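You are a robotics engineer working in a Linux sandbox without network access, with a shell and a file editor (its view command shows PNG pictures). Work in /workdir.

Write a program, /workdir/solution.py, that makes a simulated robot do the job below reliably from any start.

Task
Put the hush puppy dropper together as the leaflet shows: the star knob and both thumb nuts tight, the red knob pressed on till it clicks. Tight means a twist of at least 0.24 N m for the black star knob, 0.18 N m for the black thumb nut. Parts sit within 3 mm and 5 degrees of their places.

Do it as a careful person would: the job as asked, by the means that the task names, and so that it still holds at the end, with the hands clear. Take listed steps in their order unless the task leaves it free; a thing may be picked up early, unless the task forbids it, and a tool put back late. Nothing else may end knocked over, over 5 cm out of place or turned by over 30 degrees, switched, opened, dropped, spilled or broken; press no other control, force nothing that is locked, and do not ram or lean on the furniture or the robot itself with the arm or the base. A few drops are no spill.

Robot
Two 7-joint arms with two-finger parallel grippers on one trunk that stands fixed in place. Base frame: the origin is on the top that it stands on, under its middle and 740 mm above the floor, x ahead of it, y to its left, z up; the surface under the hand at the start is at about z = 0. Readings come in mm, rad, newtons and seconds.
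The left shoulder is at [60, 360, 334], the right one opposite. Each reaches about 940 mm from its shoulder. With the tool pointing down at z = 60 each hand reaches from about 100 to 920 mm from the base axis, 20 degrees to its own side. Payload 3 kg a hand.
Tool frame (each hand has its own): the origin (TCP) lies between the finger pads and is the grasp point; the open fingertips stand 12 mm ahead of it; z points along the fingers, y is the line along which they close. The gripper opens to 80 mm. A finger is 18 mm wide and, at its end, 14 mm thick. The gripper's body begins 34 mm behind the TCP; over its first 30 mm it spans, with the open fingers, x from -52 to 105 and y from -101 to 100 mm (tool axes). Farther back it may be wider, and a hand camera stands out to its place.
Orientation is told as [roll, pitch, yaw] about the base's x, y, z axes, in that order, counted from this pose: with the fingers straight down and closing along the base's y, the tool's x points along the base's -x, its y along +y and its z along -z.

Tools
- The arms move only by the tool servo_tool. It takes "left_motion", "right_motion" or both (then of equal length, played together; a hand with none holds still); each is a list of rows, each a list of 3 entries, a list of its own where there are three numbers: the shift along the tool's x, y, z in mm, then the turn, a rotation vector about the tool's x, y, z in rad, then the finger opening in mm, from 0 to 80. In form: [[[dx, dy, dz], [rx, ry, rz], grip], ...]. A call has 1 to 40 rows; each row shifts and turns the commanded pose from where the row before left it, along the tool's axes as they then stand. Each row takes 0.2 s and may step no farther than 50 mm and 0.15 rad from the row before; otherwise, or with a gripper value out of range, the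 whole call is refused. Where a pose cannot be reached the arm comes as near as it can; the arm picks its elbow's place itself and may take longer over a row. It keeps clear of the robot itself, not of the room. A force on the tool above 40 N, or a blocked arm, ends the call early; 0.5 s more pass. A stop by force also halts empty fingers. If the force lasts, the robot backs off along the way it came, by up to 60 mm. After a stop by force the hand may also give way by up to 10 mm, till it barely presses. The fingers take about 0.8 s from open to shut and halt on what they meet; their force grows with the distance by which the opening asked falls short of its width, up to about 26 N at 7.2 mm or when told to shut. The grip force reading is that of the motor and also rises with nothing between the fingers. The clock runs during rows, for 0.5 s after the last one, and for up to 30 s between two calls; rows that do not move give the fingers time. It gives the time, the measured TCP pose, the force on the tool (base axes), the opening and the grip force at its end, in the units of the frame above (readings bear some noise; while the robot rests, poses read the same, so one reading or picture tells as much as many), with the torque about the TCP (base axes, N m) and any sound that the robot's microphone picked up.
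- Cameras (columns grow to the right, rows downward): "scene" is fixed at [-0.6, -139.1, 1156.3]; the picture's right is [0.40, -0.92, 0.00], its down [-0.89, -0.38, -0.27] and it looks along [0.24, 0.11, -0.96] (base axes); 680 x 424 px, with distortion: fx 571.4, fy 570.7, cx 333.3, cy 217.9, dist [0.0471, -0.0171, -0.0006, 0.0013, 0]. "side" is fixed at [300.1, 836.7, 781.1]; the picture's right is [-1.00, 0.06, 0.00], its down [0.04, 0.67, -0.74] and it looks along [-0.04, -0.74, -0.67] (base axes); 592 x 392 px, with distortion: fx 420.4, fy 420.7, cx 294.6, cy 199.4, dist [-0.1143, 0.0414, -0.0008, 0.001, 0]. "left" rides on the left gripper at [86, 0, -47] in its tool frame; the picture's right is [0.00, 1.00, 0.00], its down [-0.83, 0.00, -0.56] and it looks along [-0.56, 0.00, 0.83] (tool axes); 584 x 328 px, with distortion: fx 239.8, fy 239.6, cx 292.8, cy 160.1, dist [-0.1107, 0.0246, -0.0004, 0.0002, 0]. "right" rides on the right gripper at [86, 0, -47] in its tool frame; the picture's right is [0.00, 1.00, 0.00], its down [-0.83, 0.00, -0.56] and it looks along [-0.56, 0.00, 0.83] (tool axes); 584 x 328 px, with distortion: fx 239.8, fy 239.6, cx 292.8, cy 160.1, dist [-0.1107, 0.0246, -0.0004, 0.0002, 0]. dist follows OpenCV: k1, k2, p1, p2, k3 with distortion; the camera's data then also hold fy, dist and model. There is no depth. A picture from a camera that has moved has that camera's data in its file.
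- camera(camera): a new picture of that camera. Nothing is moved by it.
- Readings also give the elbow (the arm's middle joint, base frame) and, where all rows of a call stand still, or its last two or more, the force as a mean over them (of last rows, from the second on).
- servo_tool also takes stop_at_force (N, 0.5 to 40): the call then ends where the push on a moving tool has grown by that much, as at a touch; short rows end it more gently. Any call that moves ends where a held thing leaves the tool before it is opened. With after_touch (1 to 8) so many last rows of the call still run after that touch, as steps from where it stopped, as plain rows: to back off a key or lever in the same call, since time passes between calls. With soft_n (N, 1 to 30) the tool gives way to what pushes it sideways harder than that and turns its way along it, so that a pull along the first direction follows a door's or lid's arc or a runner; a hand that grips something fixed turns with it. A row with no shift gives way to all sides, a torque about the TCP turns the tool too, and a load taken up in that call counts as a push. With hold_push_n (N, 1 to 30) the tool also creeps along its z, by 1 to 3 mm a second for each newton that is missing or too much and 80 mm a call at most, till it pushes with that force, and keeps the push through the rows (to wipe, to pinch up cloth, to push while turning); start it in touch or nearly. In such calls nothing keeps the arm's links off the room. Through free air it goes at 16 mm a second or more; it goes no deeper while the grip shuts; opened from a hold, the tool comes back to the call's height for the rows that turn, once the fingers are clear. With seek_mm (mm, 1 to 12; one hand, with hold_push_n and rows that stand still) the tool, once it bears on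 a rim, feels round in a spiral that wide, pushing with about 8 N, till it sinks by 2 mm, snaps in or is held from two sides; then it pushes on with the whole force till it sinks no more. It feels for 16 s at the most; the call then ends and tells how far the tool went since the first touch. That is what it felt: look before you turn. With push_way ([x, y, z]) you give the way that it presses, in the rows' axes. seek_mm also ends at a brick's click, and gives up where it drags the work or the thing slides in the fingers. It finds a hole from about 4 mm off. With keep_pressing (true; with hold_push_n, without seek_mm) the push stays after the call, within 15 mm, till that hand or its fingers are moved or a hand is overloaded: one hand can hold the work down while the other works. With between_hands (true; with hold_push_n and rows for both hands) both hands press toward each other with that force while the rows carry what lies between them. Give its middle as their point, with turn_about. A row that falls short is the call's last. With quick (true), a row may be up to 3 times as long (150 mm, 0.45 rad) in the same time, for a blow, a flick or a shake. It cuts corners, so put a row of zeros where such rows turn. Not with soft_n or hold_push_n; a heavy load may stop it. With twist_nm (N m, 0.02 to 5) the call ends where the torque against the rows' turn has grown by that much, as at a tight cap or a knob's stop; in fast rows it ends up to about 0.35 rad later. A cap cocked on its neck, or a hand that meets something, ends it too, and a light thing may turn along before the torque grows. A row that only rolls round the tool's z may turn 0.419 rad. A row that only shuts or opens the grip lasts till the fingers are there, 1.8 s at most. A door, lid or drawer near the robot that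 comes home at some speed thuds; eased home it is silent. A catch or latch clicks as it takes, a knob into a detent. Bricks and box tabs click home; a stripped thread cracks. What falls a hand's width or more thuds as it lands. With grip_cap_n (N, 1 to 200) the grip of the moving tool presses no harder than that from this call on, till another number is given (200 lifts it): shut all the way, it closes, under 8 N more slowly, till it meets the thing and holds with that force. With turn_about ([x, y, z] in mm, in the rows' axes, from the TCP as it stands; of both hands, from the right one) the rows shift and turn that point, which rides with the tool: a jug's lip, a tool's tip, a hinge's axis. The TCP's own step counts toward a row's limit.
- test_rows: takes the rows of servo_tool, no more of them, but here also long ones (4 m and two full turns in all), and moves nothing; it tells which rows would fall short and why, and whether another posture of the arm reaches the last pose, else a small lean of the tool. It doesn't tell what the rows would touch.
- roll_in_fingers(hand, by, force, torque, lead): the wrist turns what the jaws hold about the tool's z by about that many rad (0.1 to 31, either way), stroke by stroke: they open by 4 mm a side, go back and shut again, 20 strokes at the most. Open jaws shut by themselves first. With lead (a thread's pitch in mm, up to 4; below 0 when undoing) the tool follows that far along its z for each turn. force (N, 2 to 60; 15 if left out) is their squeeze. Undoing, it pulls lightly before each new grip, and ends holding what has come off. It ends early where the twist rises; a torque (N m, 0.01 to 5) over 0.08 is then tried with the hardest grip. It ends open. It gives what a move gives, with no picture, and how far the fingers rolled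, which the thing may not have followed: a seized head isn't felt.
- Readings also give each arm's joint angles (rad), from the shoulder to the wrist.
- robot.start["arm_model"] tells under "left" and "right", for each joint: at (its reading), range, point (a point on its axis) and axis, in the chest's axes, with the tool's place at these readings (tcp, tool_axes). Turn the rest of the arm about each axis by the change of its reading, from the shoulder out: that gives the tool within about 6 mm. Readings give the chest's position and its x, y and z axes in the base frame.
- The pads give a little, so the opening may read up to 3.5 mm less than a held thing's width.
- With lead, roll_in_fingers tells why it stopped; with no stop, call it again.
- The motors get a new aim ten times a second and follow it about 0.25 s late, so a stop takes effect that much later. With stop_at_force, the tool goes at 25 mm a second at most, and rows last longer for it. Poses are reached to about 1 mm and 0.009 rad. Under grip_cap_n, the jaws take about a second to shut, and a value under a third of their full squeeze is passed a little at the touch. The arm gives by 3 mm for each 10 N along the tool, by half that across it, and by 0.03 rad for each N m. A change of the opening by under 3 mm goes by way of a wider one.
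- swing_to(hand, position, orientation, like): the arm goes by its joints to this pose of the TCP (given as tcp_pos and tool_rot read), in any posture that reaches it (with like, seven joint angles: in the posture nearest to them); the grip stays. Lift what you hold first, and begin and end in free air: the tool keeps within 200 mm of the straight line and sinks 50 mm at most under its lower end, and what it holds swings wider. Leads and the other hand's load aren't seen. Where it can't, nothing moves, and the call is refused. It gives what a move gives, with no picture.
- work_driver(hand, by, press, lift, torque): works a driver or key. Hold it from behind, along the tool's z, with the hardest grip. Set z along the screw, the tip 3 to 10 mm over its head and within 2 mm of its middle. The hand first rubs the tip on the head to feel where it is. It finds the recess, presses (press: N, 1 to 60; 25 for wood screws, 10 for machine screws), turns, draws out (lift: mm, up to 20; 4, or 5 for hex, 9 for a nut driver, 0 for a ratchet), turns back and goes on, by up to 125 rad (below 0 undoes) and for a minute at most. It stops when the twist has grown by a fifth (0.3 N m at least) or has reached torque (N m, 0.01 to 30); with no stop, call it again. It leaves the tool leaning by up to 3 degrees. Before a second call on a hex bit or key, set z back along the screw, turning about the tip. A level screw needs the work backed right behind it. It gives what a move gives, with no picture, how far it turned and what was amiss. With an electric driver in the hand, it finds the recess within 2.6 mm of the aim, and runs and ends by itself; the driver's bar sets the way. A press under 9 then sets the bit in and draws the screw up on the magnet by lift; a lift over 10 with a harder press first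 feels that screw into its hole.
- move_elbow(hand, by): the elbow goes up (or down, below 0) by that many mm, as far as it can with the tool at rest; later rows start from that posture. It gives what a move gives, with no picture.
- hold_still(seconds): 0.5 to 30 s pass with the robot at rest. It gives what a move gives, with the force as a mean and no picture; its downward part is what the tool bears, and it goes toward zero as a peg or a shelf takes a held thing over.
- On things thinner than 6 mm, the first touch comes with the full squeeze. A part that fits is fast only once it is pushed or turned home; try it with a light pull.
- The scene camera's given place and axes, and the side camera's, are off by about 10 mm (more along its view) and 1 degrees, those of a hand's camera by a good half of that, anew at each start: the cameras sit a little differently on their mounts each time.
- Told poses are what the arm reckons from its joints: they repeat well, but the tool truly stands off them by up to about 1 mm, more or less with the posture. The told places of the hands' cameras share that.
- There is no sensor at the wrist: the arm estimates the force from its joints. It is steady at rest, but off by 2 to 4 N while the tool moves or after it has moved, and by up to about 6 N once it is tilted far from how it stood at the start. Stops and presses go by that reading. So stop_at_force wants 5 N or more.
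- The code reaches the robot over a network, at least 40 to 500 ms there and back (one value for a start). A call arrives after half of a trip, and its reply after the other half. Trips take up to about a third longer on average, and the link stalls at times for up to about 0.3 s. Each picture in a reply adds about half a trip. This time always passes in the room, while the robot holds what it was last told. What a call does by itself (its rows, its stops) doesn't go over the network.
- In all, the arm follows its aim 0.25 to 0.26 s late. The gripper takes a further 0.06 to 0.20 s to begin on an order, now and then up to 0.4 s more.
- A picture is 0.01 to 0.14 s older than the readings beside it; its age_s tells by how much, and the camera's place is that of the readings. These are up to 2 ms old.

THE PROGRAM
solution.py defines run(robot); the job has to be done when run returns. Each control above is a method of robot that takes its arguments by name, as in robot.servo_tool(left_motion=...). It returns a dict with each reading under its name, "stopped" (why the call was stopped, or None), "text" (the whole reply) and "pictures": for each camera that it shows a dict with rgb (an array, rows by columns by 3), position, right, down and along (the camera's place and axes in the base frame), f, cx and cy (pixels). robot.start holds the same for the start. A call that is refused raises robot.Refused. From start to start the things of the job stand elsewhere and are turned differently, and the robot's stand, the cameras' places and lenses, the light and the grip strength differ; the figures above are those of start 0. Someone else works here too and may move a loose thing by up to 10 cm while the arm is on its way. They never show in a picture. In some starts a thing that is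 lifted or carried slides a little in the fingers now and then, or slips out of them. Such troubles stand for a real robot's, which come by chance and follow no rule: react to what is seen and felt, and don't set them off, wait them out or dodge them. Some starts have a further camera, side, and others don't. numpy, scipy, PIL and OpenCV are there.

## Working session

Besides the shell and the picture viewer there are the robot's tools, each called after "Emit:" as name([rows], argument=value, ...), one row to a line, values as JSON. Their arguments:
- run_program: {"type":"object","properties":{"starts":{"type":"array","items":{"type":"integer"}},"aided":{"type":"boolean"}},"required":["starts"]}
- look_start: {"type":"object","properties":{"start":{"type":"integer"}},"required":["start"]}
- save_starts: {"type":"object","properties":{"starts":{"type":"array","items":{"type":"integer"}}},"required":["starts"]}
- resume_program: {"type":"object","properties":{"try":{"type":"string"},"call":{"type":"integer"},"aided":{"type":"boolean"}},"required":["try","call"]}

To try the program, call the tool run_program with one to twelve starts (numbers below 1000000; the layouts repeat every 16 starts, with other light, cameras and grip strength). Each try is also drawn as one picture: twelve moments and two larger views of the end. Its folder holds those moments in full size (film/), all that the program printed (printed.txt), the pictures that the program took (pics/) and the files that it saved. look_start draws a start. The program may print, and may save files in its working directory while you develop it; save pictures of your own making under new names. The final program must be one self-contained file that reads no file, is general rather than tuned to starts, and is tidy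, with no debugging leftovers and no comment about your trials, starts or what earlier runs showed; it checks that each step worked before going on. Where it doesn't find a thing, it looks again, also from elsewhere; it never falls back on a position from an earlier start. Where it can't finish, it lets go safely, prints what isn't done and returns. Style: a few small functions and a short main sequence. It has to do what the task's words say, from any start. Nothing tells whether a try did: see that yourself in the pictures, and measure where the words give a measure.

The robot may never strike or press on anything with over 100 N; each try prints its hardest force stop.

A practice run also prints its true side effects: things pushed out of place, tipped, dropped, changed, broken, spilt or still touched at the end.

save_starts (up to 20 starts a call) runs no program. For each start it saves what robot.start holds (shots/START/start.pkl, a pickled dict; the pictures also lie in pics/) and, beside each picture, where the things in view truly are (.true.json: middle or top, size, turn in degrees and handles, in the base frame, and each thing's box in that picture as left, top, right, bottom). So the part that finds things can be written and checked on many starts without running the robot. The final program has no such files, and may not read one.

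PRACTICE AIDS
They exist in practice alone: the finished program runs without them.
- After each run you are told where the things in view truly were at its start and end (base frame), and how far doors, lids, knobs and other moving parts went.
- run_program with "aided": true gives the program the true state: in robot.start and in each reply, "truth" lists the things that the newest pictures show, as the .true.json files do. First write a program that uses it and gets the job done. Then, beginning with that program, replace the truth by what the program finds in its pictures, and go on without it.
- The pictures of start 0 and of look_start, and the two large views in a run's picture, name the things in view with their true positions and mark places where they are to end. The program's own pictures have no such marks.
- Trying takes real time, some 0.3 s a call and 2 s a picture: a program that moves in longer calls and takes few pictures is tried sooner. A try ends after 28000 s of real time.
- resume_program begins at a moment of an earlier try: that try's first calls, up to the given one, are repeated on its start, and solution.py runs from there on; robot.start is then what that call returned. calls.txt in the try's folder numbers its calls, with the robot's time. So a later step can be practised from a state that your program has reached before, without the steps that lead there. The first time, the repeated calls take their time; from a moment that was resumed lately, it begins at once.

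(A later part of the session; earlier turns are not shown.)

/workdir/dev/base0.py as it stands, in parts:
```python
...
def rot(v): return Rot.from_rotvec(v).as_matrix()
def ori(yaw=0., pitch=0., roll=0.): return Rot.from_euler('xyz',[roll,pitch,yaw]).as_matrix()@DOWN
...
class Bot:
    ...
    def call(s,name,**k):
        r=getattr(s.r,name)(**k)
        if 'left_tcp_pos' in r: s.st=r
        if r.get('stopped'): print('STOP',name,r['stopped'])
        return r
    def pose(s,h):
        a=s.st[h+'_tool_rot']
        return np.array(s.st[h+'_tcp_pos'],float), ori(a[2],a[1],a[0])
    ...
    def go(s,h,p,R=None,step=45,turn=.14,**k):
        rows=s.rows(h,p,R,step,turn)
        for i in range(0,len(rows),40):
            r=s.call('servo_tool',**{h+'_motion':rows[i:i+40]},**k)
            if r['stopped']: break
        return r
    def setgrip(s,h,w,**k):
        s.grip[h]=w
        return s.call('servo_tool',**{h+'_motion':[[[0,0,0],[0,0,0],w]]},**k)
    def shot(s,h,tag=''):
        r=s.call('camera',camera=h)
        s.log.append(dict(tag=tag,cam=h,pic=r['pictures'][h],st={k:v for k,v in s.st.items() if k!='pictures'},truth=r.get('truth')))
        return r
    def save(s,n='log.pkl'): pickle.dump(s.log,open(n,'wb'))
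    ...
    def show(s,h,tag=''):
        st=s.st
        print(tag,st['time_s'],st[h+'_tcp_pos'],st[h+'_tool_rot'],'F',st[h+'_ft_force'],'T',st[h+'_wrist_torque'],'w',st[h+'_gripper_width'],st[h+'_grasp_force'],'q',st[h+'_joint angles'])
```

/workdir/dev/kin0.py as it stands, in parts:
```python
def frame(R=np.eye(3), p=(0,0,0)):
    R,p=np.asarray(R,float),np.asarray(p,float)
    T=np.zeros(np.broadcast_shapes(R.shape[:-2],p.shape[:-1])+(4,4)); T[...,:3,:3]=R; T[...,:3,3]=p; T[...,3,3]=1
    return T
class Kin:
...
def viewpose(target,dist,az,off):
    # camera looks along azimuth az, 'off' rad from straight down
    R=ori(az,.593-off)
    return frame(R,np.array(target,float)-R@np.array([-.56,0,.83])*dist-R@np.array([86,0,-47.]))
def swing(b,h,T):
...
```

```bash
cd /workdir; ls -la --time-style=full-iso runs/*/printed.txt runs/*/pics/000_left.png; cut -c1-600 runs/*_start13/printed.txt | grep -v '^\.\.\.'
```

```text
-rw-r--r-- 1 agent agent 268586 1970-01-01 00:00:00.000000000 +0000 runs/003_start0/pics/000_left.png
-rw-r--r-- 1 agent agent   5519 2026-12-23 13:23:34.450551210 +0000 runs/003_start0/printed.txt
-rw-r--r-- 1 agent agent 296996 1970-01-01 00:00:00.000000000 +0000 runs/004_start13/pics/000_left.png
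-rw-r--r-- 1 agent agent  10815 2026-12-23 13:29:22.742563940 +0000 runs/004_start13/printed.txt
-rw-r--r-- 1 agent agent 242687 1970-01-01 00:00:00.000000000 +0000 runs/004_start7/pics/000_left.png
-rw-r--r-- 1 agent agent  11912 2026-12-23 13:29:56.390565170 +0000 runs/004_start7/printed.txt
swing left 1.4 [-0.1  0.  -0.3] [-0.34 -0.62 -0.    2.54 -0.    1.23 -0.04] [ 0.01 -0.   -0.01  0.    0.   -0.   -0.  ]
swing right 3.5 [-0.2 -0.2 -0.4] [-0.12 -0.69 -0.    2.58  0.    1.25 -0.02] [ 0.01  0.   -0.    0.   -0.01 -0.    0.  ]
swing right 5.0 [-0.2  0.5  0.8] [-0.1  -0.29  0.    2.4  -0.05  1.62 -0.08] [ 0. -0. -0.  0.  0. -0.  0.]
swing right 6.9 [-0.1  0.6 -0.2] [ 0.37 -0.21 -0.01  2.33  0.19  1.59  0.3 ] [-0.01 -0.    0.01 -0.    0.   -0.    0.  ]
swing right 8.6 [-0.3  0.3 -0.4] [0.7  0.08 0.   2.   0.37 1.54 0.6 ] [-0.18  0.    0.19  0.   -0.01 -0.01  0.01]
swing right 10.5 [-0.4  0.1 -0.1] [ 1.11  0.03 -0.    2.05  0.12  1.65  0.18] [-0.4   0.    0.4   0.   -0.01 -0.    0.01]
swing right 12.3 [-0.4 -0.  -0.1] [ 1.28 -0.15  0.    2.25 -0.04  1.33 -0.11] [-0.04  0.    0.04 -0.    0.    0.   -0.  ]
swing right 15.4 [ 0.4 -0.1  0.1] [ 0.8  -0.32 -0.    2.71  0.    0.76  1.4 ] [-0.01  0.    0.01 -0.    0.01  0.   -0.01]
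valve plunger [-0.3 -0.5 -0.5] [ 0.81  0.14 -0.02  2.4  -0.15  0.53  0.91] [ 0.43  0.01 -0.42 -0.    0.12  0.   -0.08]
valve plunger [ 0.  -0.1  0.4] [ 0.76  0.45 -0.    1.85 -0.02  1.23 -0.03] [ 0.24  0.01 -0.27  0.    0.12 -0.   -0.09]
valve plunger [ 0.7 -0.1 -0.4] [ 0.69  0.15  0.02  2.39  0.16  0.54 -1.02] [ 0.16  0.   -0.16  0.    0.04 -0.   -0.03]
valve plunger [ 0.3  0.3 -0.3] [ 0.73  0.2   0.    2.28  0.01  0.66 -2.07] [ 0.08  0.01 -0.08 -0.01  0.03  0.02 -0.03]
red sealing ring [ 0.6 -0.3  1.5] [ 0.87 -0.24  0.01  2.87 -0.18  0.45  1.04] [-0.22 -0.01  0.25 -0.    0.15  0.   -0.11]
red sealing ring [-0.  -0.3 -0.3] [ 0.76  0.11 -0.    2.35 -0.02  1.08 -0.03] [-0.11  0.    0.11 -0.   -0.01  0.    0.01]
red sealing ring [-0.3  0.9 -0.6] [ 0.62 -0.22 -0.01  2.85  0.2   0.46 -1.16] [ 0.05  0.   -0.05  0.   -0.03 -0.01  0.02]
red sealing ring [0.5 0.3 0.6] [ 0.66 -0.03  0.    2.62  0.01  0.56 -2.15] [ 0.1   0.   -0.1  -0.01 -0.    0.01 -0.  ]
black star knob [-1.7 -1.1  1. ] [ 1.25  0.01 -0.01  2.58 -0.2   0.53  1.41] [-0.54 -0.    0.55  0.   -0.01  0.   -0.  ]
black star knob [ 0.7  0.1 -0.2] [1.05 0.28 0.01 2.12 0.1  1.13 0.19] [-0.48  0.04  0.49 -0.01 -0.15  0.    0.11]
black star knob [-1.   0.3 -0.6] [ 1.02 -0.08  0.    2.71  0.14  0.42 -0.71] [-0.51 -0.01  0.54  0.    0.1  -0.   -0.07]
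black star knob [ 0.5 -0.5 -0.4] [ 0.99  0.09  0.    2.44  0.01  0.62 -1.82] [-0.52  0.02  0.51 -0.01 -0.08  0.01  0.05]
no ik valve spring 0
valve spring [-0.3  0.5  0.2] [ 0.82 -0.3  -0.    2.85  0.01  0.99  0.02] [-0.49 -0.04  0.54 -0.    0.19  0.02 -0.15]
no ik valve spring -1.6
no ik valve spring -2.8
no ik white drip cup 0
white drip cup [-0.4  0.1 -1. ] [ 0.38 -0.24  0.    2.8  -0.19  0.95 -0.28] [-0.3  -0.01  0.32  0.    0.1  -0.02 -0.08]
no ik white drip cup -1.6
no ik white drip cup -2.8
swing right 76.5 [-0.3 -0.4 -0.3] [-0.12 -0.69 -0.    2.58  0.    1.25 -0.02] [ 0.   -0.   -0.    0.    0.01 -0.   -0.  ]
swing left 78.6 [-0.8  0.5 -0.9] [-0.1  -0.29  0.    2.4  -0.05  1.62 -0.08] [ 0.   -0.   -0.01  0.01 -0.   -0.   -0.  ]
swing left 80.3 [-0.6 -0.3 -0.1] [ 0.37 -0.21 -0.01  2.33  0.19  1.59  0.3 ] [-0.02 -0.    0.02  0.    0.    0.   -0.  ]
swing left 82.6 [0.4 0.8 0.3] [0.7  0.08 0.   2.   0.37 1.54 0.6 ] [-0.03 -0.    0.03  0.   -0.   -0.   -0.  ]
swing left 84.4 [-0.5  0.6  0. ] [ 1.11  0.03 -0.    2.05  0.12  1.65  0.19] [-0.26 -0.    0.26  0.   -0.   -0.    0.  ]
swing left 86.8 [0.6 0.2 0.1] [ 1.28 -0.15  0.    2.25 -0.04  1.33 -0.11] [-0.06 -0.    0.06 -0.    0.01 -0.   -0.01]
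swing left 89.8 [ 0.6 -0.2 -0.2] [ 0.8  -0.32 -0.    2.71 -0.    0.76  1.4 ] [-0.03 -0.    0.03  0.    0.01 -0.01 -0.01]
no ik dropper stand 0
dropper stand [0.6 0.4 0.5] [ 0.61  0.   -0.    2.49 -0.09  1.04 -0.14] [ 0.4 -0.  -0.4  0.  -0.  -0.   0. ]
dropper stand [-1.  -0.1 -1.1] [ 0.48 -0.3  -0.01  2.91  0.2   0.49 -1.31] [ 0.55 -0.06 -0.66  0.   -0.45 -0.    0.31]
dropper stand [ 0.8 -0.4  0.2] [ 0.52 -0.19 -0.    2.81  0.01  0.53 -2.29] [ 0.79 -0.08 -0.87 -0.02 -0.38  0.04  0.27]
no ik hopper arm 0
hopper arm [-0.1 -0.3  0.2] [ 0.26 -0.2   0.    2.74 -0.24  0.96 -0.37] [ 0.56 -0.04 -0.59 -0.01 -0.14  0.04  0.11]
no ik hopper arm -1.6
hopper arm [-0.   0.3  0.3] [ 0.08 -0.3  -0.    2.91  0.01  0.54 -2.72] [ 0.91 -0.22 -1.07 -0.05 -0.75  0.17  0.52]
no ik white nozzle 0
no ik white nozzle -0.8
no ik white nozzle -1.6
no ik white nozzle -2.8
no ik batter hopper 0
batter hopper [ 0.7  0.6 -0.7] [-0.28 -0.24  0.01  2.83 -0.48  0.81 -0.69] [ 0.75 -0.08 -0.79 -0.03 -0.25  0.11  0.17]
batter hopper [ 0.5  0.1 -0.2] [-0.56 -0.31 -0.01  2.91  0.15  0.6  -2.3 ] [ 1.02 -0.38 -1.23 -0.05 -0.97  0.21  0.68]
no ik batter hopper -2.8
swing left 136.3 [ 0.2 -0.2 -0.3] [-0.34 -0.62 -0.    2.54 -0.    1.23 -0.04] [ 0.01  0.   -0.01 -0.   -0.01  0.    0.01]
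{'stopped': None, 'text': "right hand would fall short: row 1 (row 1: the arm would meet the robot's body; short by 315.0 mm and 0.0 rad; another posture of the arm reaches the last pose)", 'right hand would fall short': "row 1 (row 1: the arm would meet the robot's body; short by 315.0 mm and 0.0 rad; another posture of the arm reaches the last pose)", 'truth': [{'name': 'dropper stand', 'centre': [368.0, 169.0, 59.0], 'size': [130.0, 190.0, 117.0], 'yaw': -93.0, 'tilt': 0, 'foot_top_z': [0.0, 117.0]}, {'name': 'white drip cup', 'centre': [330.0, -283.0, 13.0], 'size': [57.0, 57.0, 26.0], 'ya
{'stopped': None, 'text': 'every row is in reach', 'every row is in reach': '', 'pictures': {}}
169.6624722480774
```

```bash
cd /workdir; cat > dev/mont.py <<'E'
import cv2,numpy as np,pickle
def mont(ims,cols,name,scale=1):
    ims=[cv2.resize(np.ascontiguousarray(i),None,fx=scale,fy=scale,interpolation=cv2.INTER_CUBIC if scale>1 else cv2.INTER_AREA) for i in ims]
    h=max(i.shape[0] for i in ims);w=max(i.shape[1] for i in ims)
    out=np.zeros((h*((len(ims)+cols-1)//cols),w*cols,3),np.uint8)
    for k,i in enumerate(ims): out[k//cols*h:k//cols*h+i.shape[0],k%cols*w:k%cols*w+i.shape[1]]=i
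    cv2.imwrite(f'/workdir/v/{name}.png',out[...,::-1])
E
cd dev; python3 -c "
from mont import *
L=pickle.load(open('../runs/004_start13/log.pkl','rb'))
print([(i,l['tag']) for i,l in enumerate(L)])
mont([l['pic']['rgb'][::-1,::-1] for l in L if l['tag']=='survey']+[L[6]['pic']['rgb'][::-1,::-1],L[9]['pic']['rgb'][::-1,::-1]],3,'a')
mont([l['pic']['rgb'][::-1,::-1][50:280,170:410] for l in L if l['tag'] not in('survey','roll')],6,'b',1.35)
"
```

```text
[(0, 'survey'), (1, 'survey'), (2, 'survey'), (3, 'survey'), (4, 'survey'), (5, 'roll'), (6, 'roll'), (7, 'roll'), (8, 'roll'), (9, 'roll'), (10, 'roll'), (11, 'roll'), (12, 'valve plunger'), (13, 'valve plunger'), (14, 'valve plunger'), (15, 'valve plunger'), (16, 'red sealing ring'), (17, 'red sealing ring'), (18, 'red sealing ring'), (19, 'red sealing ring'), (20, 'black star knob'), (21, 'black star knob'), (22, 'black star knob'), (23, 'black star knob'), (24, 'valve spring'), (25, 'white drip cup'), (26, 'survey'), (27, 'survey'), (28, 'survey'), (29, 'survey'), (30, 'survey'), (31, 'roll'), (32, 'roll'), (33, 'roll'), (34, 'roll'), (35, 'roll'), (36, 'roll'), (37, 'roll'), (38, 'dropper stand'), (39, 'dropper stand'), (40, 'dropper stand'), (41, 'hopper arm'), (42, 'hopper arm'), (43, 'batter hopper'), (44, 'batter hopper')]
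```

View /workdir/v/a.png

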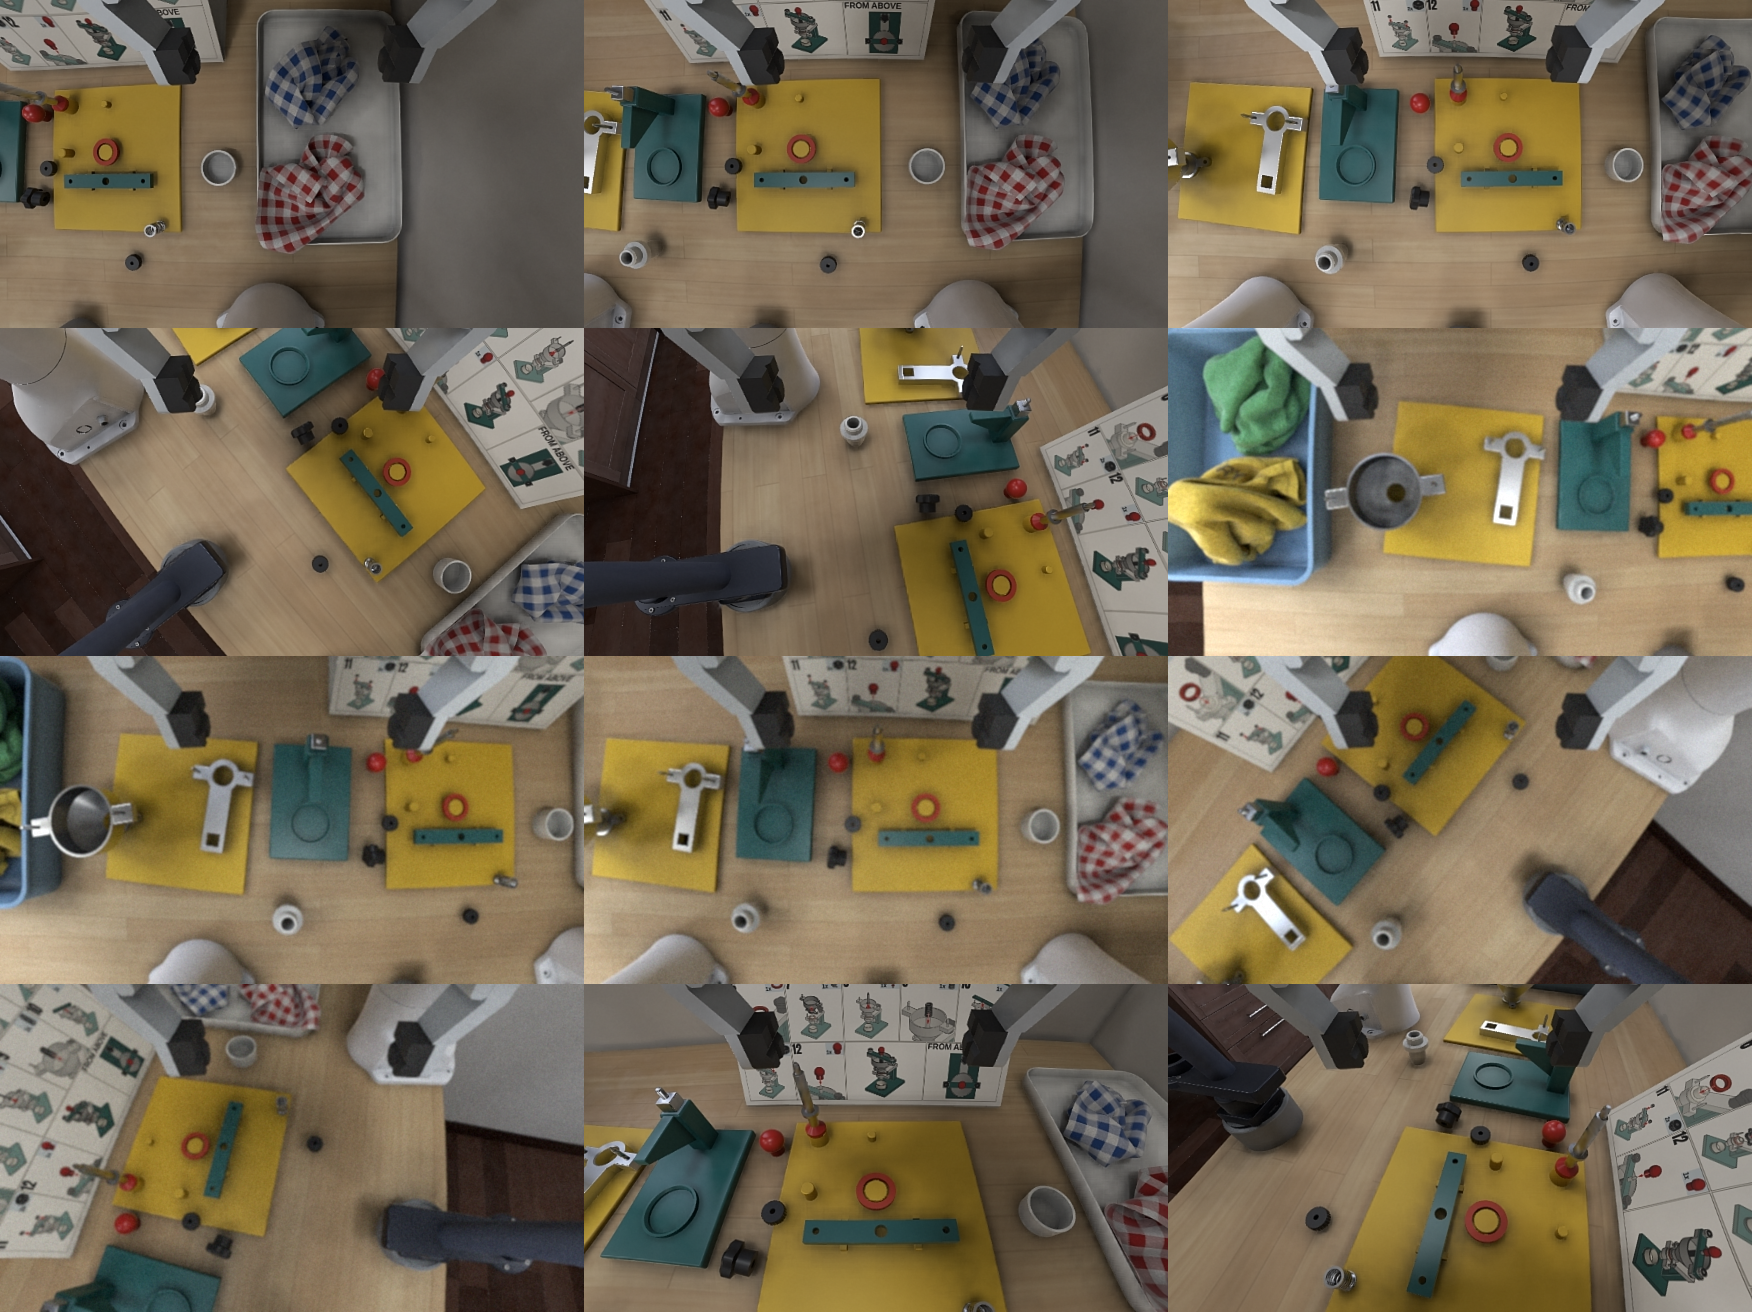

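View /workdir/v/b.png

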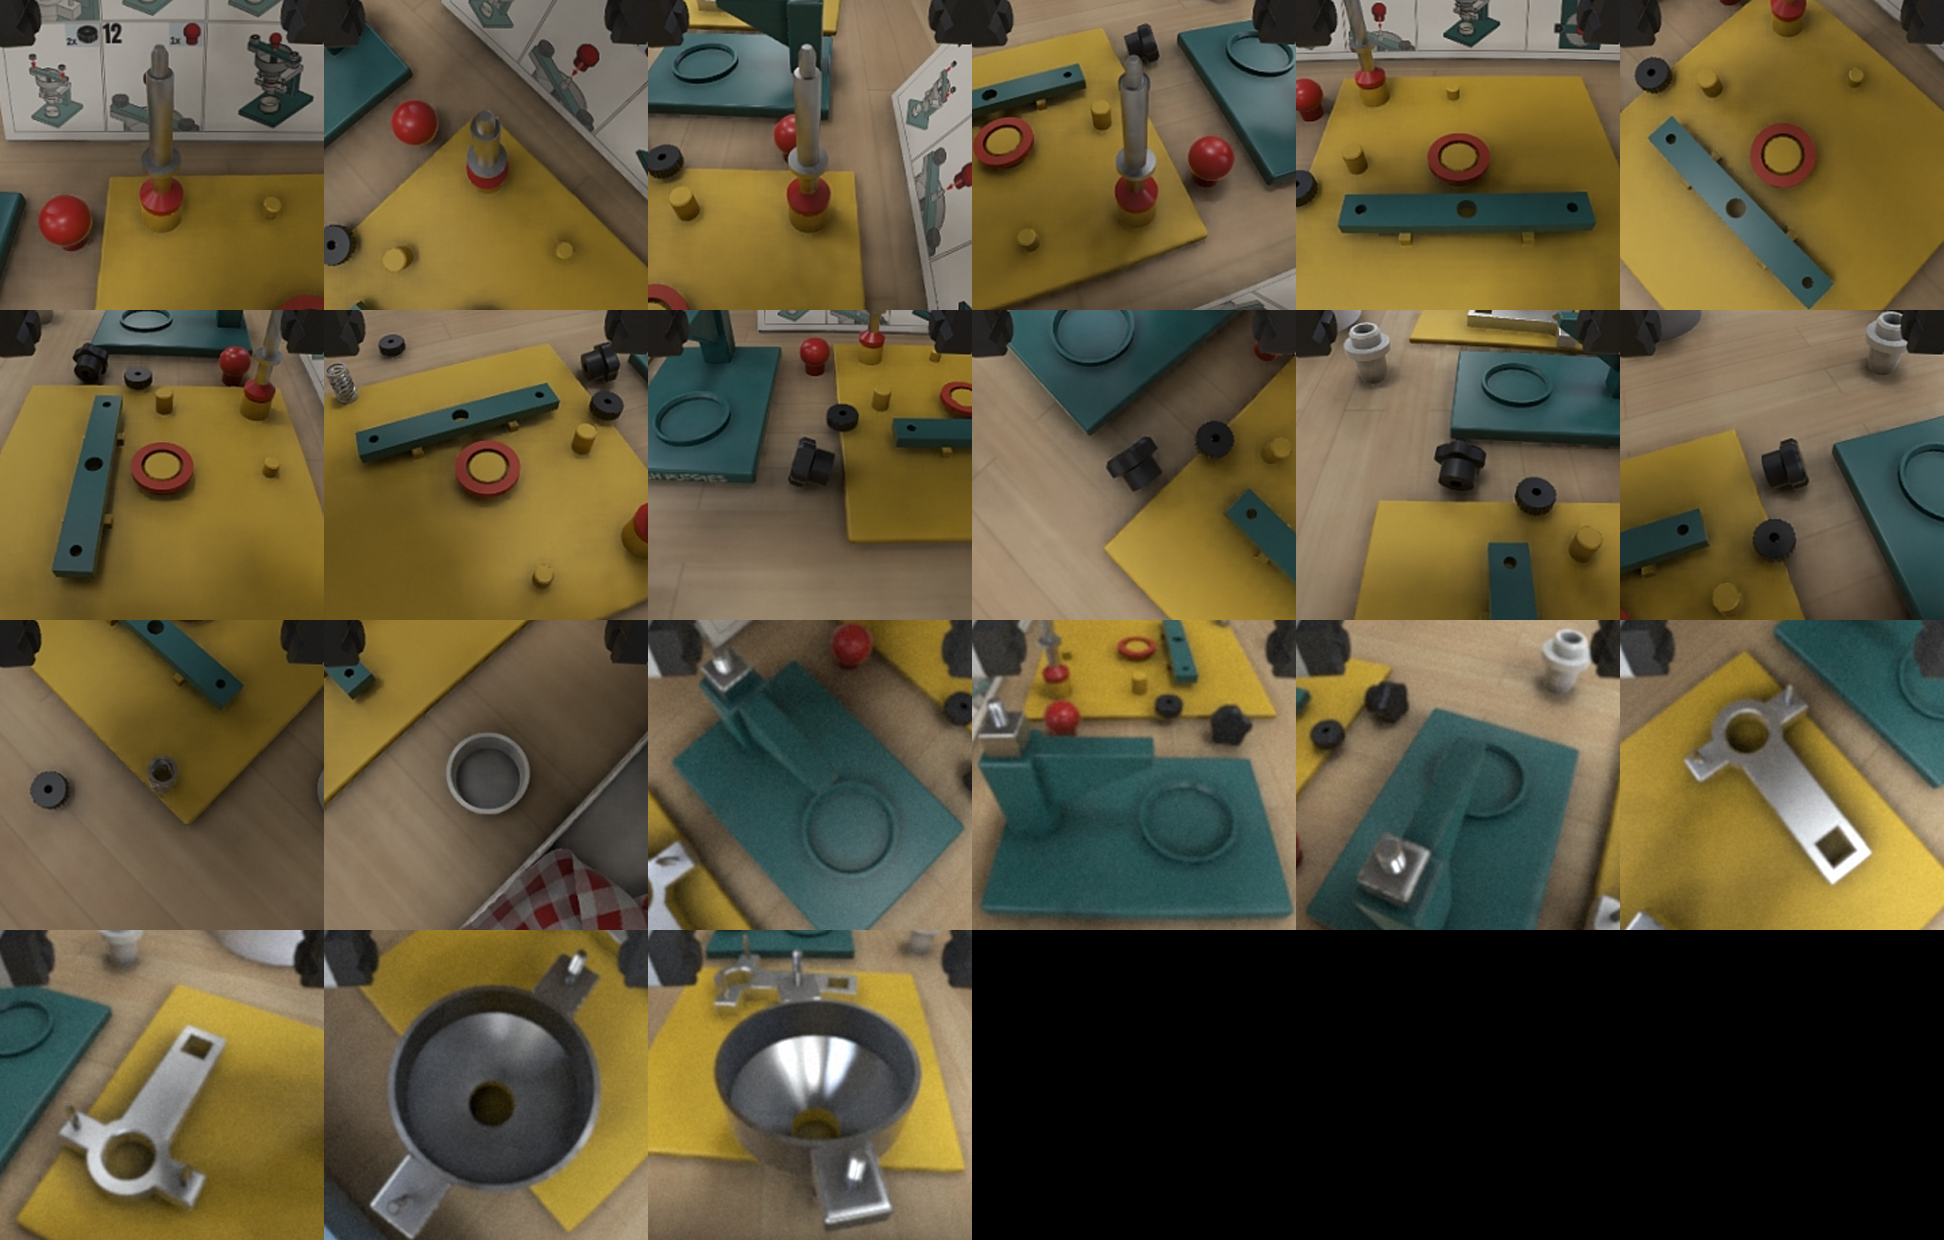

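```bash
cd /workdir/dev; cat > cal0.py <<'E'
exec(open('/workdir/dev/base0.py').read()); exec(open('/workdir/dev/kin0.py').read())
from scipy.optimize import least_squares
from mont import mont
np.set_printoptions(precision=2,suppress=True,linewidth=200)
def camT(p): return frame(Rot.from_matrix(np.column_stack([p['right'],p['down'],p['along']])).as_matrix(),p['position'])
def toolT(l): 
    a=l['st'][l['cam']+'_tool_rot']; return frame(ori(a[2],a[1],a[0]),l['st'][l['cam']+'_tcp_pos'])
def Kof(p): return np.array([[p['f'],0,p['cx']],[0,p['fy'],p['cy']],[0,0,1]])
def proj(p,T,X):
    c=(X-T[:3,3])@T[:3,:3]; z=np.maximum(c[...,2],1e-3); x=c[...,0]/z;y=c[...,1]/z; r=np.minimum(x*x+y*y,4); k1,k2,p1,p2,k3=p['dist']
    d=1+r*(k1+r*(k2+r*k3))
    return np.stack([p['f']*(x*d+2*p1*x*y+p2*(r+2*x*x))+p['cx'],p['fy']*(y*d+p1*(r+2*y*y)+2*p2*x*y)+p['cy']],-1)
def rays(p,uv):
    n=cv2.undistortPointsIter(np.asarray(uv,float).reshape(-1,1,2),Kof(p),p['dist'],None,None,(3,30,1e-6))[:,0]
    return np.c_[n,np.ones(len(n))]
def feats(p):
    g=cv2.cvtColor(p['rgb'],cv2.COLOR_RGB2GRAY)
    m=np.full(g.shape,255,np.uint8); m[225:,40:215]=0; m[225:,365:545]=0
    k,d=cv2.SIFT_create(contrastThreshold=.015,enable_precise_upscale=True).detectAndCompute(g,m)
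    return rays(p,[a.pt for a in k]),d
def calib(P,verbose=True):
    F=[feats(p) for p in P]; T=np.array([camT(p) for p in P]); I=[];J=[];A=[];B=[]
    for i in range(len(P)):
        for j in range(i):
            for m,n in cv2.BFMatcher().knnMatch(F[i][1],F[j][1],k=2):
                if m.distance<.8*n.distance: I.append(i);J.append(j);A.append(F[i][0][m.queryIdx]);B.append(F[j][0][m.trainIdx])
    I,J,A,B=map(np.array,(I,J,A,B))
    def res(x,k):
        C=T@frame(rot(x[:3]/1000),x[3:6])
        s=np.array([1+x[6]/1000,1+x[6]/1000,1]) if len(x)>6 else 1
        a=np.einsum('nij,nj->ni',C[I[k],:3,:3],A[k]*s);b=np.einsum('nij,nj->ni',C[J[k],:3,:3],B[k]*s);t=C[I[k],:3,3]-C[J[k],:3,3]
        ta,tb=np.cross(t,a),np.cross(t,b)
        return 240*(ta*b).sum(1)/np.sqrt((ta**2).sum(1)+(tb**2).sum(1))
    x=np.zeros(6); k=np.ones(len(I),bool)
    for g in(15,4,1.5):
        k=np.abs(res(x,slice(None)))<g
        r=least_squares(res,x,args=(k,),loss='cauchy',f_scale=g/4); x=r.x
    if verbose:
        print(k.sum(),len(k),np.std(r.fun).round(2),x,np.sqrt(np.diag(np.linalg.inv(r.jac.T@r.jac)))*.3)
        print('   with f',least_squares(res,np.r_[x,0],args=(k,),loss='cauchy',f_scale=g/4).x)
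    return frame(rot(x[:3]/1000),x[3:6])
if __name__=='__main__':
  for s in(13,7):
    L=pickle.load(open(f'../runs/004_start{s}/log.pkl','rb'))
    for h in('right','left'):
        M=np.array([np.linalg.inv(toolT(l))@camT(l['pic']) for l in L if l['cam']==h])
        print(s,h,M[:,:3,3].mean(0),M[:,:3,3].std(0),Rot.from_matrix(M[:,:3,:3]).as_rotvec().mean(0)*1000,Rot.from_matrix(M[:,:3,:3]).as_rotvec().std(0)*1000)
        for tags in(None,['survey'],['roll'],['survey','roll']):
            calib([l['pic'] for l in L if l['cam']==h and (tags is None or l['tag'] in tags)])
E
time python3 cal0.py
```

```text
13 right [ 85.06   0.19 -47.07] [0.52 0.86 0.29] [-466.98 -467.65 1519.52] [1.36 1.8  1.26]
6750 18008 0.48 [ 2.17  2.73  9.07 -0.65 -2.49 -4.48] [0.13 0.09 0.1  0.03 0.06 0.06]
   with f [ 2.03  2.65  9.12 -0.63 -2.55 -4.65 -0.76]
338 678 0.48 [ 3.66  2.33 10.07 -0.43 -1.   -7.29] [0.68 0.76 0.38 0.44 0.38 0.85]
   with f [ 3.69  2.29 10.07 -0.41 -0.98 -7.01  0.79]
1002 1839 0.48 [  1.51 -11.12  26.27   2.95  -8.85 -63.44] [ 0.39 22.55 33.37  5.37  6.84 33.06]
   with f [  0.87  -8.38  22.44   2.13 -11.59 -45.9   -3.45]
2375 4823 0.47 [ 2.43  2.49  8.33 -0.33 -2.16 -4.86] [0.25 0.17 0.21 0.07 0.12 0.13]
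   with f [ 1.93  2.3   8.3  -0.26 -2.38 -5.78 -3.12]
13 left [ 86.22   0.1  -48.8 ] [0.32 0.37 0.22] [-468.6  -467.74 1518.33] [1.51 1.74 1.25]
3487 9645 0.56 [-4.34 -7.2  -0.44  4.66  0.39 -4.06] [0.18 0.15 0.17 0.06 0.08 0.11]
   with f [-3.97 -7.33 -0.45  4.71  0.54 -3.64  1.6 ]
381 821 0.57 [-2.62 -7.98 -0.9   5.22  1.91 -7.5 ] [0.86 0.58 0.45 0.34 0.47 1.01]
   with f [ -4.1   -8.22  -0.92   5.31   1.28 -10.8  -10.57]
1248 2327 0.54 [ -4.04  50.68 -85.82  -5.02   8.64 -40.37] [ 0.37 13.24 19.51  2.29  9.62 13.92]
   with f [ -5.08  49.82 -84.77  -4.7    7.98 -34.08  -4.19]
2804 6122 0.54 [-4.39 -7.34 -0.32  4.7   0.39 -4.16] [0.21 0.17 0.22 0.07 0.1  0.13]
   with f [-4.34 -7.45 -0.29  4.74  0.39 -3.83  1.07]
7 right [ 85.4  -0.4 -47.2] [0.75 0.44 0.28] [-467.82 -468.17 1522.29] [1.29 1.81 1.64]
10046 29155 0.51 [ 1.56 12.49 -0.9  -5.15  0.92 13.27] [0.1  0.07 0.09 0.03 0.05 0.06]
   with f [ 1.51 12.48 -0.89 -5.15  0.91 13.22 -0.24]
383 827 0.51 [ 2.75 11.9  -2.07 -4.89  0.78 16.08] [0.78 0.66 0.33 0.38 0.38 0.64]
   with f [ 2.06 12.05 -2.08 -4.97  0.38 13.93 -8.79]
1349 2466 0.49 [  2.04  32.07 -29.38  -7.44  -8.49  35.68] [ 0.36 14.27 21.18  1.57  6.11  5.07]
   with f [  0.73  22.4  -14.49  -6.6  -13.56  34.31  -5.94]
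3024 6643 0.5 [ 1.72 11.75 -0.11 -5.    0.89 13.63] [0.22 0.13 0.18 0.05 0.1  0.11]
   with f [ 1.69 11.74 -0.11 -5.    0.87 13.58 -0.19]
7 left [ 85.96   0.13 -48.42] [0.35 0.31 0.33] [-467.48 -467.6  1520.37] [1.31 1.32 1.8 ]
3929 10832 0.48 [ 0.51 -4.03  3.7   7.07  5.96  4.87] [0.16 0.11 0.15 0.05 0.08 0.1 ]
   with f [ 0.12 -3.9   3.62  7.04  5.82  4.38 -1.79]
255 622 0.52 [ 1.82 -3.75  2.6   6.95  6.63  4.16] [0.78 0.57 0.46 0.38 0.39 0.86]
   with f [ 0.88 -3.74  2.58  6.9   6.19  2.06 -7.57]
1127 2002 0.48 [   1.19  -20.83   31.6    22.28  -59.32 -106.86] [ 0.32  9.28 13.65  7.02 28.66 41.6 ]
   with f [   1.11  -20.97   31.77   22.27  -59.13 -106.27   -0.34]
2352 5007 0.47 [ 1.26 -4.64  5.33  6.98  6.04  5.76] [0.15 0.15 0.24 0.07 0.08 0.14]
   with f [ 0.23 -4.53  5.45  6.93  5.65  4.37 -4.57]
real	0m13.094s
user	0m21.418s
sys	0m0.827s
```

```bash
cd /workdir; cat >> dev/base0.py <<'E'
E
cat > dev/logp.py <<'E'
_lf=None
def print(*a):
    global _lf
    if _lf is None: _lf=open('log.txt','w')
    _lf.write(' '.join(map(str,a))+'\n'); _lf.flush()
E
cat > dev/e3.py <<'E'
def camT(p): return frame(Rot.from_matrix(np.column_stack([p['right'],p['down'],p['along']])).as_matrix(),p['position'])
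def run(robot):
    np.set_printoptions(precision=2,suppress=True,linewidth=200)
    b=Bot(robot); b.kin={h:Kin(robot.start,h) for h in('left','right')}
    h='right'
    def sh(t): print(t,b.st['time_s'],b.st[h+'_tcp_pos'],b.st[h+'_tool_rot'],b.st[h+'_ft_force'])
    def cam():
        c=camT(b.shot(h)['pictures'][h]); p,R=b.pose(h); M=np.linalg.inv(frame(R,p))@c
        print('   cam',M[:3,3],Rot.from_matrix(M[:3,:3]).as_rotvec()*1000)
    Z=[[0,0,0],[0,0,0],80]
    swing(b,'left',frame(ori(.3),[400,480,380]))
    swing(b,h,frame(ori(0),[400,-200,250])); sh('swing')
    for i in range(3): b.call('hold_still',seconds=.5); sh(' hold')
    cam()
    for p,yaw in(([380,-100,200],0),([380,-100,200],1.5),([400,-230,120],1.5)):
        b.go(h,p,ori(yaw)); sh('go')
        for i in range(3): b.call('hold_still',seconds=.5); sh(' hold')
        cam()
        for i in range(2): b.call('servo_tool',right_motion=[Z]); sh(' zero')
        for i in range(2): b.go(h,p,ori(yaw)); sh(' again')
    for i in range(6): b.call('servo_tool',right_motion=[[[.3 if i<3 else -.3,0,0],[0,0,0],80],Z,Z]); sh(' step')
    b.go(h,[400,-230,40],ori(0)); sh('go')
    r=b.go(h,[400,-230,5],ori(0),step=2,stop_at_force=6); sh('touch'); print(r['text'][:300], [k for k in r if not k.startswith(('left','right'))])
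    for i in range(2): b.call('hold_still',seconds=.5); sh(' hold')
    for i in range(2): b.call('servo_tool',right_motion=[Z]); sh(' zero')
    for i in range(3): b.call('servo_tool',right_motion=[[[0,0,1],[0,0,0],80],Z,Z]); sh(' down')
    for i in range(7): b.call('servo_tool',right_motion=[[[0,0,-1],[0,0,0],80],Z,Z]); sh(' up')
    b.go(h,[400,-230,300],ori(0)); 
    swing(b,h,frame(ori(0),[380,-100,300]))
    swing(b,'left',viewpose([380,-100,370],330,-1.57,1.5))
    b.call('hold_still',seconds=1); b.shot('left','hand')
    b.go(h,[380,-100,300],ori(1.57)); b.call('hold_still',seconds=1); b.shot('left','hand')
    T=viewpose([380,-100,320],170,-1.57,1.5); b.go('left',T[:3,3],T[:3,:3]); b.call('hold_still',seconds=1); b.shot('left','hand')
    b.setgrip(h,20); b.show(h); b.shot('left','hand'); b.shot('right','own')
    b.go('left',T[:3,3]+[0,60,0],T[:3,:3]);b.go(h,[380,-100,300],ori(0)); b.call('hold_still',seconds=1); b.shot('left','hand')
    b.setgrip(h,0); b.show(h); b.shot('right','own')
    b.save()
E
cat dev/logp.py dev/base0.py dev/kin0.py dev/e3.py > solution.py
```

```text
(no output)
```

Emit:
run_program(starts=[13], aided=true)

```text
start 13: the program ran to its end; ended at 88 s after 75 calls; force stops 0; side effects: none; picture: runs/005_start13/film.png
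truly, at the start (base frame, mm): dropper stand middle [368.0, 169.0, 59.0], turned -93.0 degrees; white drip cup middle [330.0, -283.0, 13.0], turned -173.0 degrees; hopper arm middle [362.0, 319.0, 30.0], turned 81.0 degrees; white nozzle middle [184.0, 207.0, 28.0], turned -149.0 degrees; red sealing ring middle [360.0, -80.0, 19.0], turned -90.0 degrees; batter hopper middle [337.0, 503.0, 60.0], turned -82.0 degrees; valve plunger middle [445.0, 0.0, 72.0], turned -90.0 degrees; valve spring middle [231.0, -173.0, 24.0], turned 177.0 degrees; teal bridge middle [310.0, -85.0, 21.0], turned -90.0 degrees; black star knob middle [279.0, 65.0, 16.0], turned -54.0 degrees; black thumb nut middle [333.0, 38.0, 15.0], turned -15.0 degrees; black thumb nut middle [166.0, -120.0, 7.0], turned 109.0 degrees; red lift knob middle [432.0, 61.0, 19.0], turned -62.0 degrees; dropper leaflet middle [614.0, -77.0, 133.0], turned -91.0 degrees; yellow parts board middle [354.0, 393.0, 4.0], turned -95.0 degrees; yellow peg board middle [350.0, -85.0, 14.0], turned -90.0 degrees
truly, at the end (base frame, mm): dropper stand middle [368.0, 169.0, 59.0], turned -93.0 degrees; white drip cup middle [330.0, -283.0, 13.0], turned -173.0 degrees; hopper arm middle [362.0, 319.0, 30.0], turned 81.0 degrees; white nozzle middle [184.0, 207.0, 28.0], turned -149.0 degrees; red sealing ring middle [360.0, -80.0, 19.0], turned -90.0 degrees; batter hopper middle [337.0, 503.0, 60.0], turned -82.0 degrees; valve plunger middle [445.0, 0.0, 72.0], turned -90.0 degrees; valve spring middle [231.0, -173.0, 24.0], turned 177.0 degrees; teal bridge middle [310.0, -85.0, 21.0], turned -90.0 degrees; black star knob middle [279.0, 65.0, 16.0], turned -54.0 degrees; black thumb nut middle [333.0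, 38.0, 15.0], turned -15.0 degrees; black thumb nut middle [166.0, -120.0, 7.0], turned 109.0 degrees; red lift knob middle [432.0, 61.0, 19.0], turned -62.0 degrees; yellow peg board middle [350.0, -85.0, 14.0], turned -90.0 degrees; dropper leaflet middle [614.0, -77.0, 133.0], turned -91.0 degrees; red napkin middle [296.0, -440.0, 26.0], its own corners [[309.0, -447.0, 14.0], [371.0, -493.0, 14.0], [275.0, -428.0, 43.0], [189.0, -378.0, 1.0]], 30% lying open
```

```bash
cd /workdir; cat runs/005*/log.txt; cd dev; python3 -c "
from mont import *
L=pickle.load(open('../runs/005_start13/log.pkl','rb'))
mont([l['pic']['rgb'][::-1,::-1] for l in L if l['tag']],3,'a')"
```

```text
swing left 1.5 [-0.1  0.  -0.3] [-0.34 -0.62 -0.    2.54 -0.    1.23 -0.04] [ 0.01 -0.   -0.01  0.   -0.   -0.   -0.  ]
swing right 3.8 [-0.4  0.   0. ] [ 0.44 -0.41 -0.    2.73  0.    0.83  0.44] [-0.02 -0.    0.02 -0.    0.01  0.   -0.01]
swing 3.8 [399.6, -200.0, 250.0] [-0.002, 0.0, 0.002] [-1.2, 0.6, 0.2]
 hold 4.9 [399.8, -199.8, 250.1] [-0.002, 0.0, 0.002] [-0.9, 0.3, 0.4]
 hold 6.0 [399.8, -199.8, 250.2] [-0.002, 0.0, 0.002] [-0.9, 0.1, 0.1]
 hold 7.1 [399.8, -199.8, 250.2] [-0.002, 0.0, 0.002] [-0.8, 0.1, 0.4]
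   cam [ 85.3    1.08 -47.  ] [-467.57 -468.63 1517.93]
go 8.5 [379.9, -99.4, 200.1] [-0.004, 0.0, 0.0] [-1.0, -0.3, -1.6]
 hold 9.6 [379.9, -99.8, 200.1] [0.0, -0.001, 0.0] [-0.3, -1.0, -1.6]
 hold 10.7 [379.9, -99.7, 200.1] [0.0, -0.001, 0.0] [0.0, -0.9, -1.6]
 hold 11.8 [379.9, -99.8, 200.1] [0.0, -0.001, 0.0] [-0.2, -0.8, -1.8]
   cam [ 85.15   1.   -46.89] [-468.22 -468.25 1517.3 ]
 zero 12.8 [379.9, -99.7, 200.1] [0.0, -0.001, 0.0] [-0.2, -0.7, -2.0]
 zero 13.7 [379.9, -99.8, 200.1] [0.0, -0.001, 0.0] [-0.3, -0.5, -1.8]
 again 14.5 [379.9, -99.8, 200.1] [0.0, -0.001, 0.0] [-0.4, -0.5, -1.5]
 again 15.3 [380.2, -100.8, 199.9] [0.0, -0.001, 0.0] [0.5, -1.5, -1.9]
go 18.1 [380.1, -99.7, 199.5] [0.003, 0.0, 1.498] [-0.5, -0.2, 0.0]
 hold 19.2 [380.2, -99.8, 199.5] [0.003, 0.0, 1.494] [-0.7, -0.5, -0.9]
 hold 20.3 [380.2, -99.8, 199.5] [0.003, 0.0, 1.494] [-0.1, -0.4, -1.0]
 hold 21.4 [380.2, -99.8, 199.5] [0.003, 0.0, 1.494] [-0.2, -0.5, -1.1]
   cam [ 84.83  -0.17 -47.3 ] [-466.65 -467.3  1519.1 ]
 zero 22.4 [380.2, -99.8, 199.5] [0.003, 0.0, 1.494] [-0.2, -0.6, -1.0]
 zero 23.3 [380.2, -99.8, 199.5] [0.003, 0.0, 1.494] [-0.2, -0.5, -0.6]
 again 24.1 [380.2, -99.8, 199.5] [0.003, 0.0, 1.503] [-0.5, -0.6, -1.2]
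 again 24.9 [379.8, -100.0, 200.7] [-0.005, -0.002, 1.503] [-0.6, -1.1, -2.6]
go 26.3 [399.3, -230.6, 119.5] [0.005, 0.002, 1.497] [-1.3, -1.2, -1.8]
 hold 27.4 [399.5, -229.5, 120.0] [0.004, 0.005, 1.496] [-0.8, -1.2, -1.7]
 hold 28.6 [399.4, -229.5, 119.9] [0.004, 0.005, 1.496] [-0.6, -0.3, -1.2]
 hold 29.7 [399.4, -229.5, 119.9] [0.004, 0.005, 1.496] [-0.6, -0.7, -1.4]
   cam [ 84.62  -0.52 -46.78] [-466.12 -467.49 1517.7 ]
 zero 30.7 [399.4, -229.5, 119.9] [0.004, 0.005, 1.496] [-0.9, -0.7, -1.2]
 zero 31.5 [399.4, -229.5, 119.9] [0.004, 0.005, 1.496] [-0.8, -0.6, -1.4]
 again 32.3 [400.0, -230.6, 119.8] [-0.004, -0.007, 1.501] [-1.3, -0.6, -1.4]
 again 33.1 [400.2, -230.3, 121.0] [0.004, 0.006, 1.504] [-1.5, -1.1, -1.0]
 step 34.3 [400.4, -230.0, 119.9] [0.004, 0.006, 1.504] [-1.8, -0.6, -0.8]
 step 35.6 [400.4, -230.0, 119.9] [0.004, 0.006, 1.504] [-1.4, -0.5, -0.9]
 step 36.8 [400.4, -230.0, 119.9] [0.004, 0.006, 1.504] [-1.1, -0.6, -1.1]
 step 38.0 [400.4, -230.0, 119.9] [0.004, 0.006, 1.504] [-1.2, -0.4, -0.8]
 step 39.2 [400.4, -230.0, 119.9] [0.004, 0.006, 1.504] [-1.0, -0.1, -0.6]
 step 40.5 [400.4, -230.0, 119.9] [0.004, 0.006, 1.504] [-0.8, -0.3, -0.3]
go 43.3 [400.4, -230.1, 39.7] [0.007, 0.002, -0.007] [-1.3, -1.1, -0.7]
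STOP servo_tool stopped in row 13 (right hand): the force on the tool changed by as much as was asked; the commanded pose now lies on the row's line, as far along as the tool got
touch 46.5 [400.7, -229.2, 20.3] [0.0, 0.0, -0.002] [-0.9, 0.4, -0.7]
time_s: 46.5
left_tcp_pos: [399.8, 480.0, 379.6]
left_tool_rot: [-0.003, -0.002, 0.297]
left_ft_force: [-0.2, 1.5, 0.5]
left_wrist_torque: [-0.18, -0.02, 0.06]
left_gripper_width: 80.1
left_grasp_force: 0.0
left_joint angles: [-0.332, -0.623, -0.009, 2.538, -0.002, 1.225, -0.042]
left_elbow: [-50.8, ['stopped', 'text', 'time_s', 'chest position', 'chest axes', 'stopped in row 13 (right hand)', 'truth', 'pictures']
 hold 47.6 [400.7, -229.3, 20.3] [0.0, 0.0, -0.002] [-1.3, 0.6, -0.5]
 hold 48.7 [400.7, -229.3, 20.3] [0.0, 0.0, -0.002] [-1.1, 0.6, -0.3]
 zero 49.5 [400.7, -229.3, 20.3] [0.0, 0.0, -0.002] [-1.0, 0.6, -0.2]
 zero 50.3 [400.7, -229.3, 20.3] [0.0, 0.0, -0.002] [-1.1, 0.6, -0.4]
 down 51.5 [399.9, -229.6, 20.3] [0.002, 0.0, -0.002] [-1.0, -0.2, 0.6]
 down 52.8 [399.9, -229.6, 20.2] [0.005, 0.0, -0.002] [-2.3, -1.0, 3.6]
 down 54.0 [400.0, -229.5, 20.0] [0.009, 0.0, -0.002] [-2.9, -2.3, 6.8]
 up 55.2 [399.9, -229.6, 20.1] [0.005, 0.0, -0.002] [-2.9, -2.0, 4.5]
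 up 56.4 [399.9, -229.6, 20.3] [0.004, 0.0, -0.002] [-3.3, -1.6, 2.4]
 up 57.7 [399.9, -229.4, 20.4] [0.0, 0.0, -0.002] [-2.1, -0.5, 0.9]
 up 58.9 [399.9, -229.4, 21.5] [-0.002, -0.002, -0.002] [-1.9, -0.3, -0.1]
 up 60.1 [399.9, -229.3, 22.1] [-0.002, -0.002, -0.002] [-2.0, -0.2, -0.2]
 up 61.3 [399.6, -229.2, 23.2] [-0.002, -0.002, -0.002] [-1.7, 0.4, -0.9]
 up 62.5 [399.9, -229.3, 24.0] [-0.002, -0.002, -0.002] [-1.1, 0.0, -1.8]
swing right 66.0 [0.  0.4 0.5] [ 0.68 -0.37 -0.    2.55  0.    0.96  0.68] [-0.01  0.    0.02 -0.   -0.    0.   -0.  ]
swing left 69.0 [-0.2  0.3 -0.4] [ 0.37 -0.73 -0.08  2.66  0.94  1.09 -1.67] [ 0.03 -0.   -0.02  0.   -0.01 -0.01  0.  ]
 80.3 [379.5, -99.5, 299.7] [0.002, -0.002, 1.569] F [-0.6, 0.5, -1.2] T [-0.05, -0.17, -0.38] w 20.2 0.1 q [0.883, -0.379, -0.195, 2.55, -0.086, 0.965, -0.819]
 87.7 [380.7, -100.5, 300.0] [0.0, -0.001, 0.004] F [-0.2, -0.4, -0.1] T [0.01, -0.02, -0.06] w 0.0 24.9 q [0.651, -0.374, 0.028, 2.552, 0.012, 0.962, 0.667]
```

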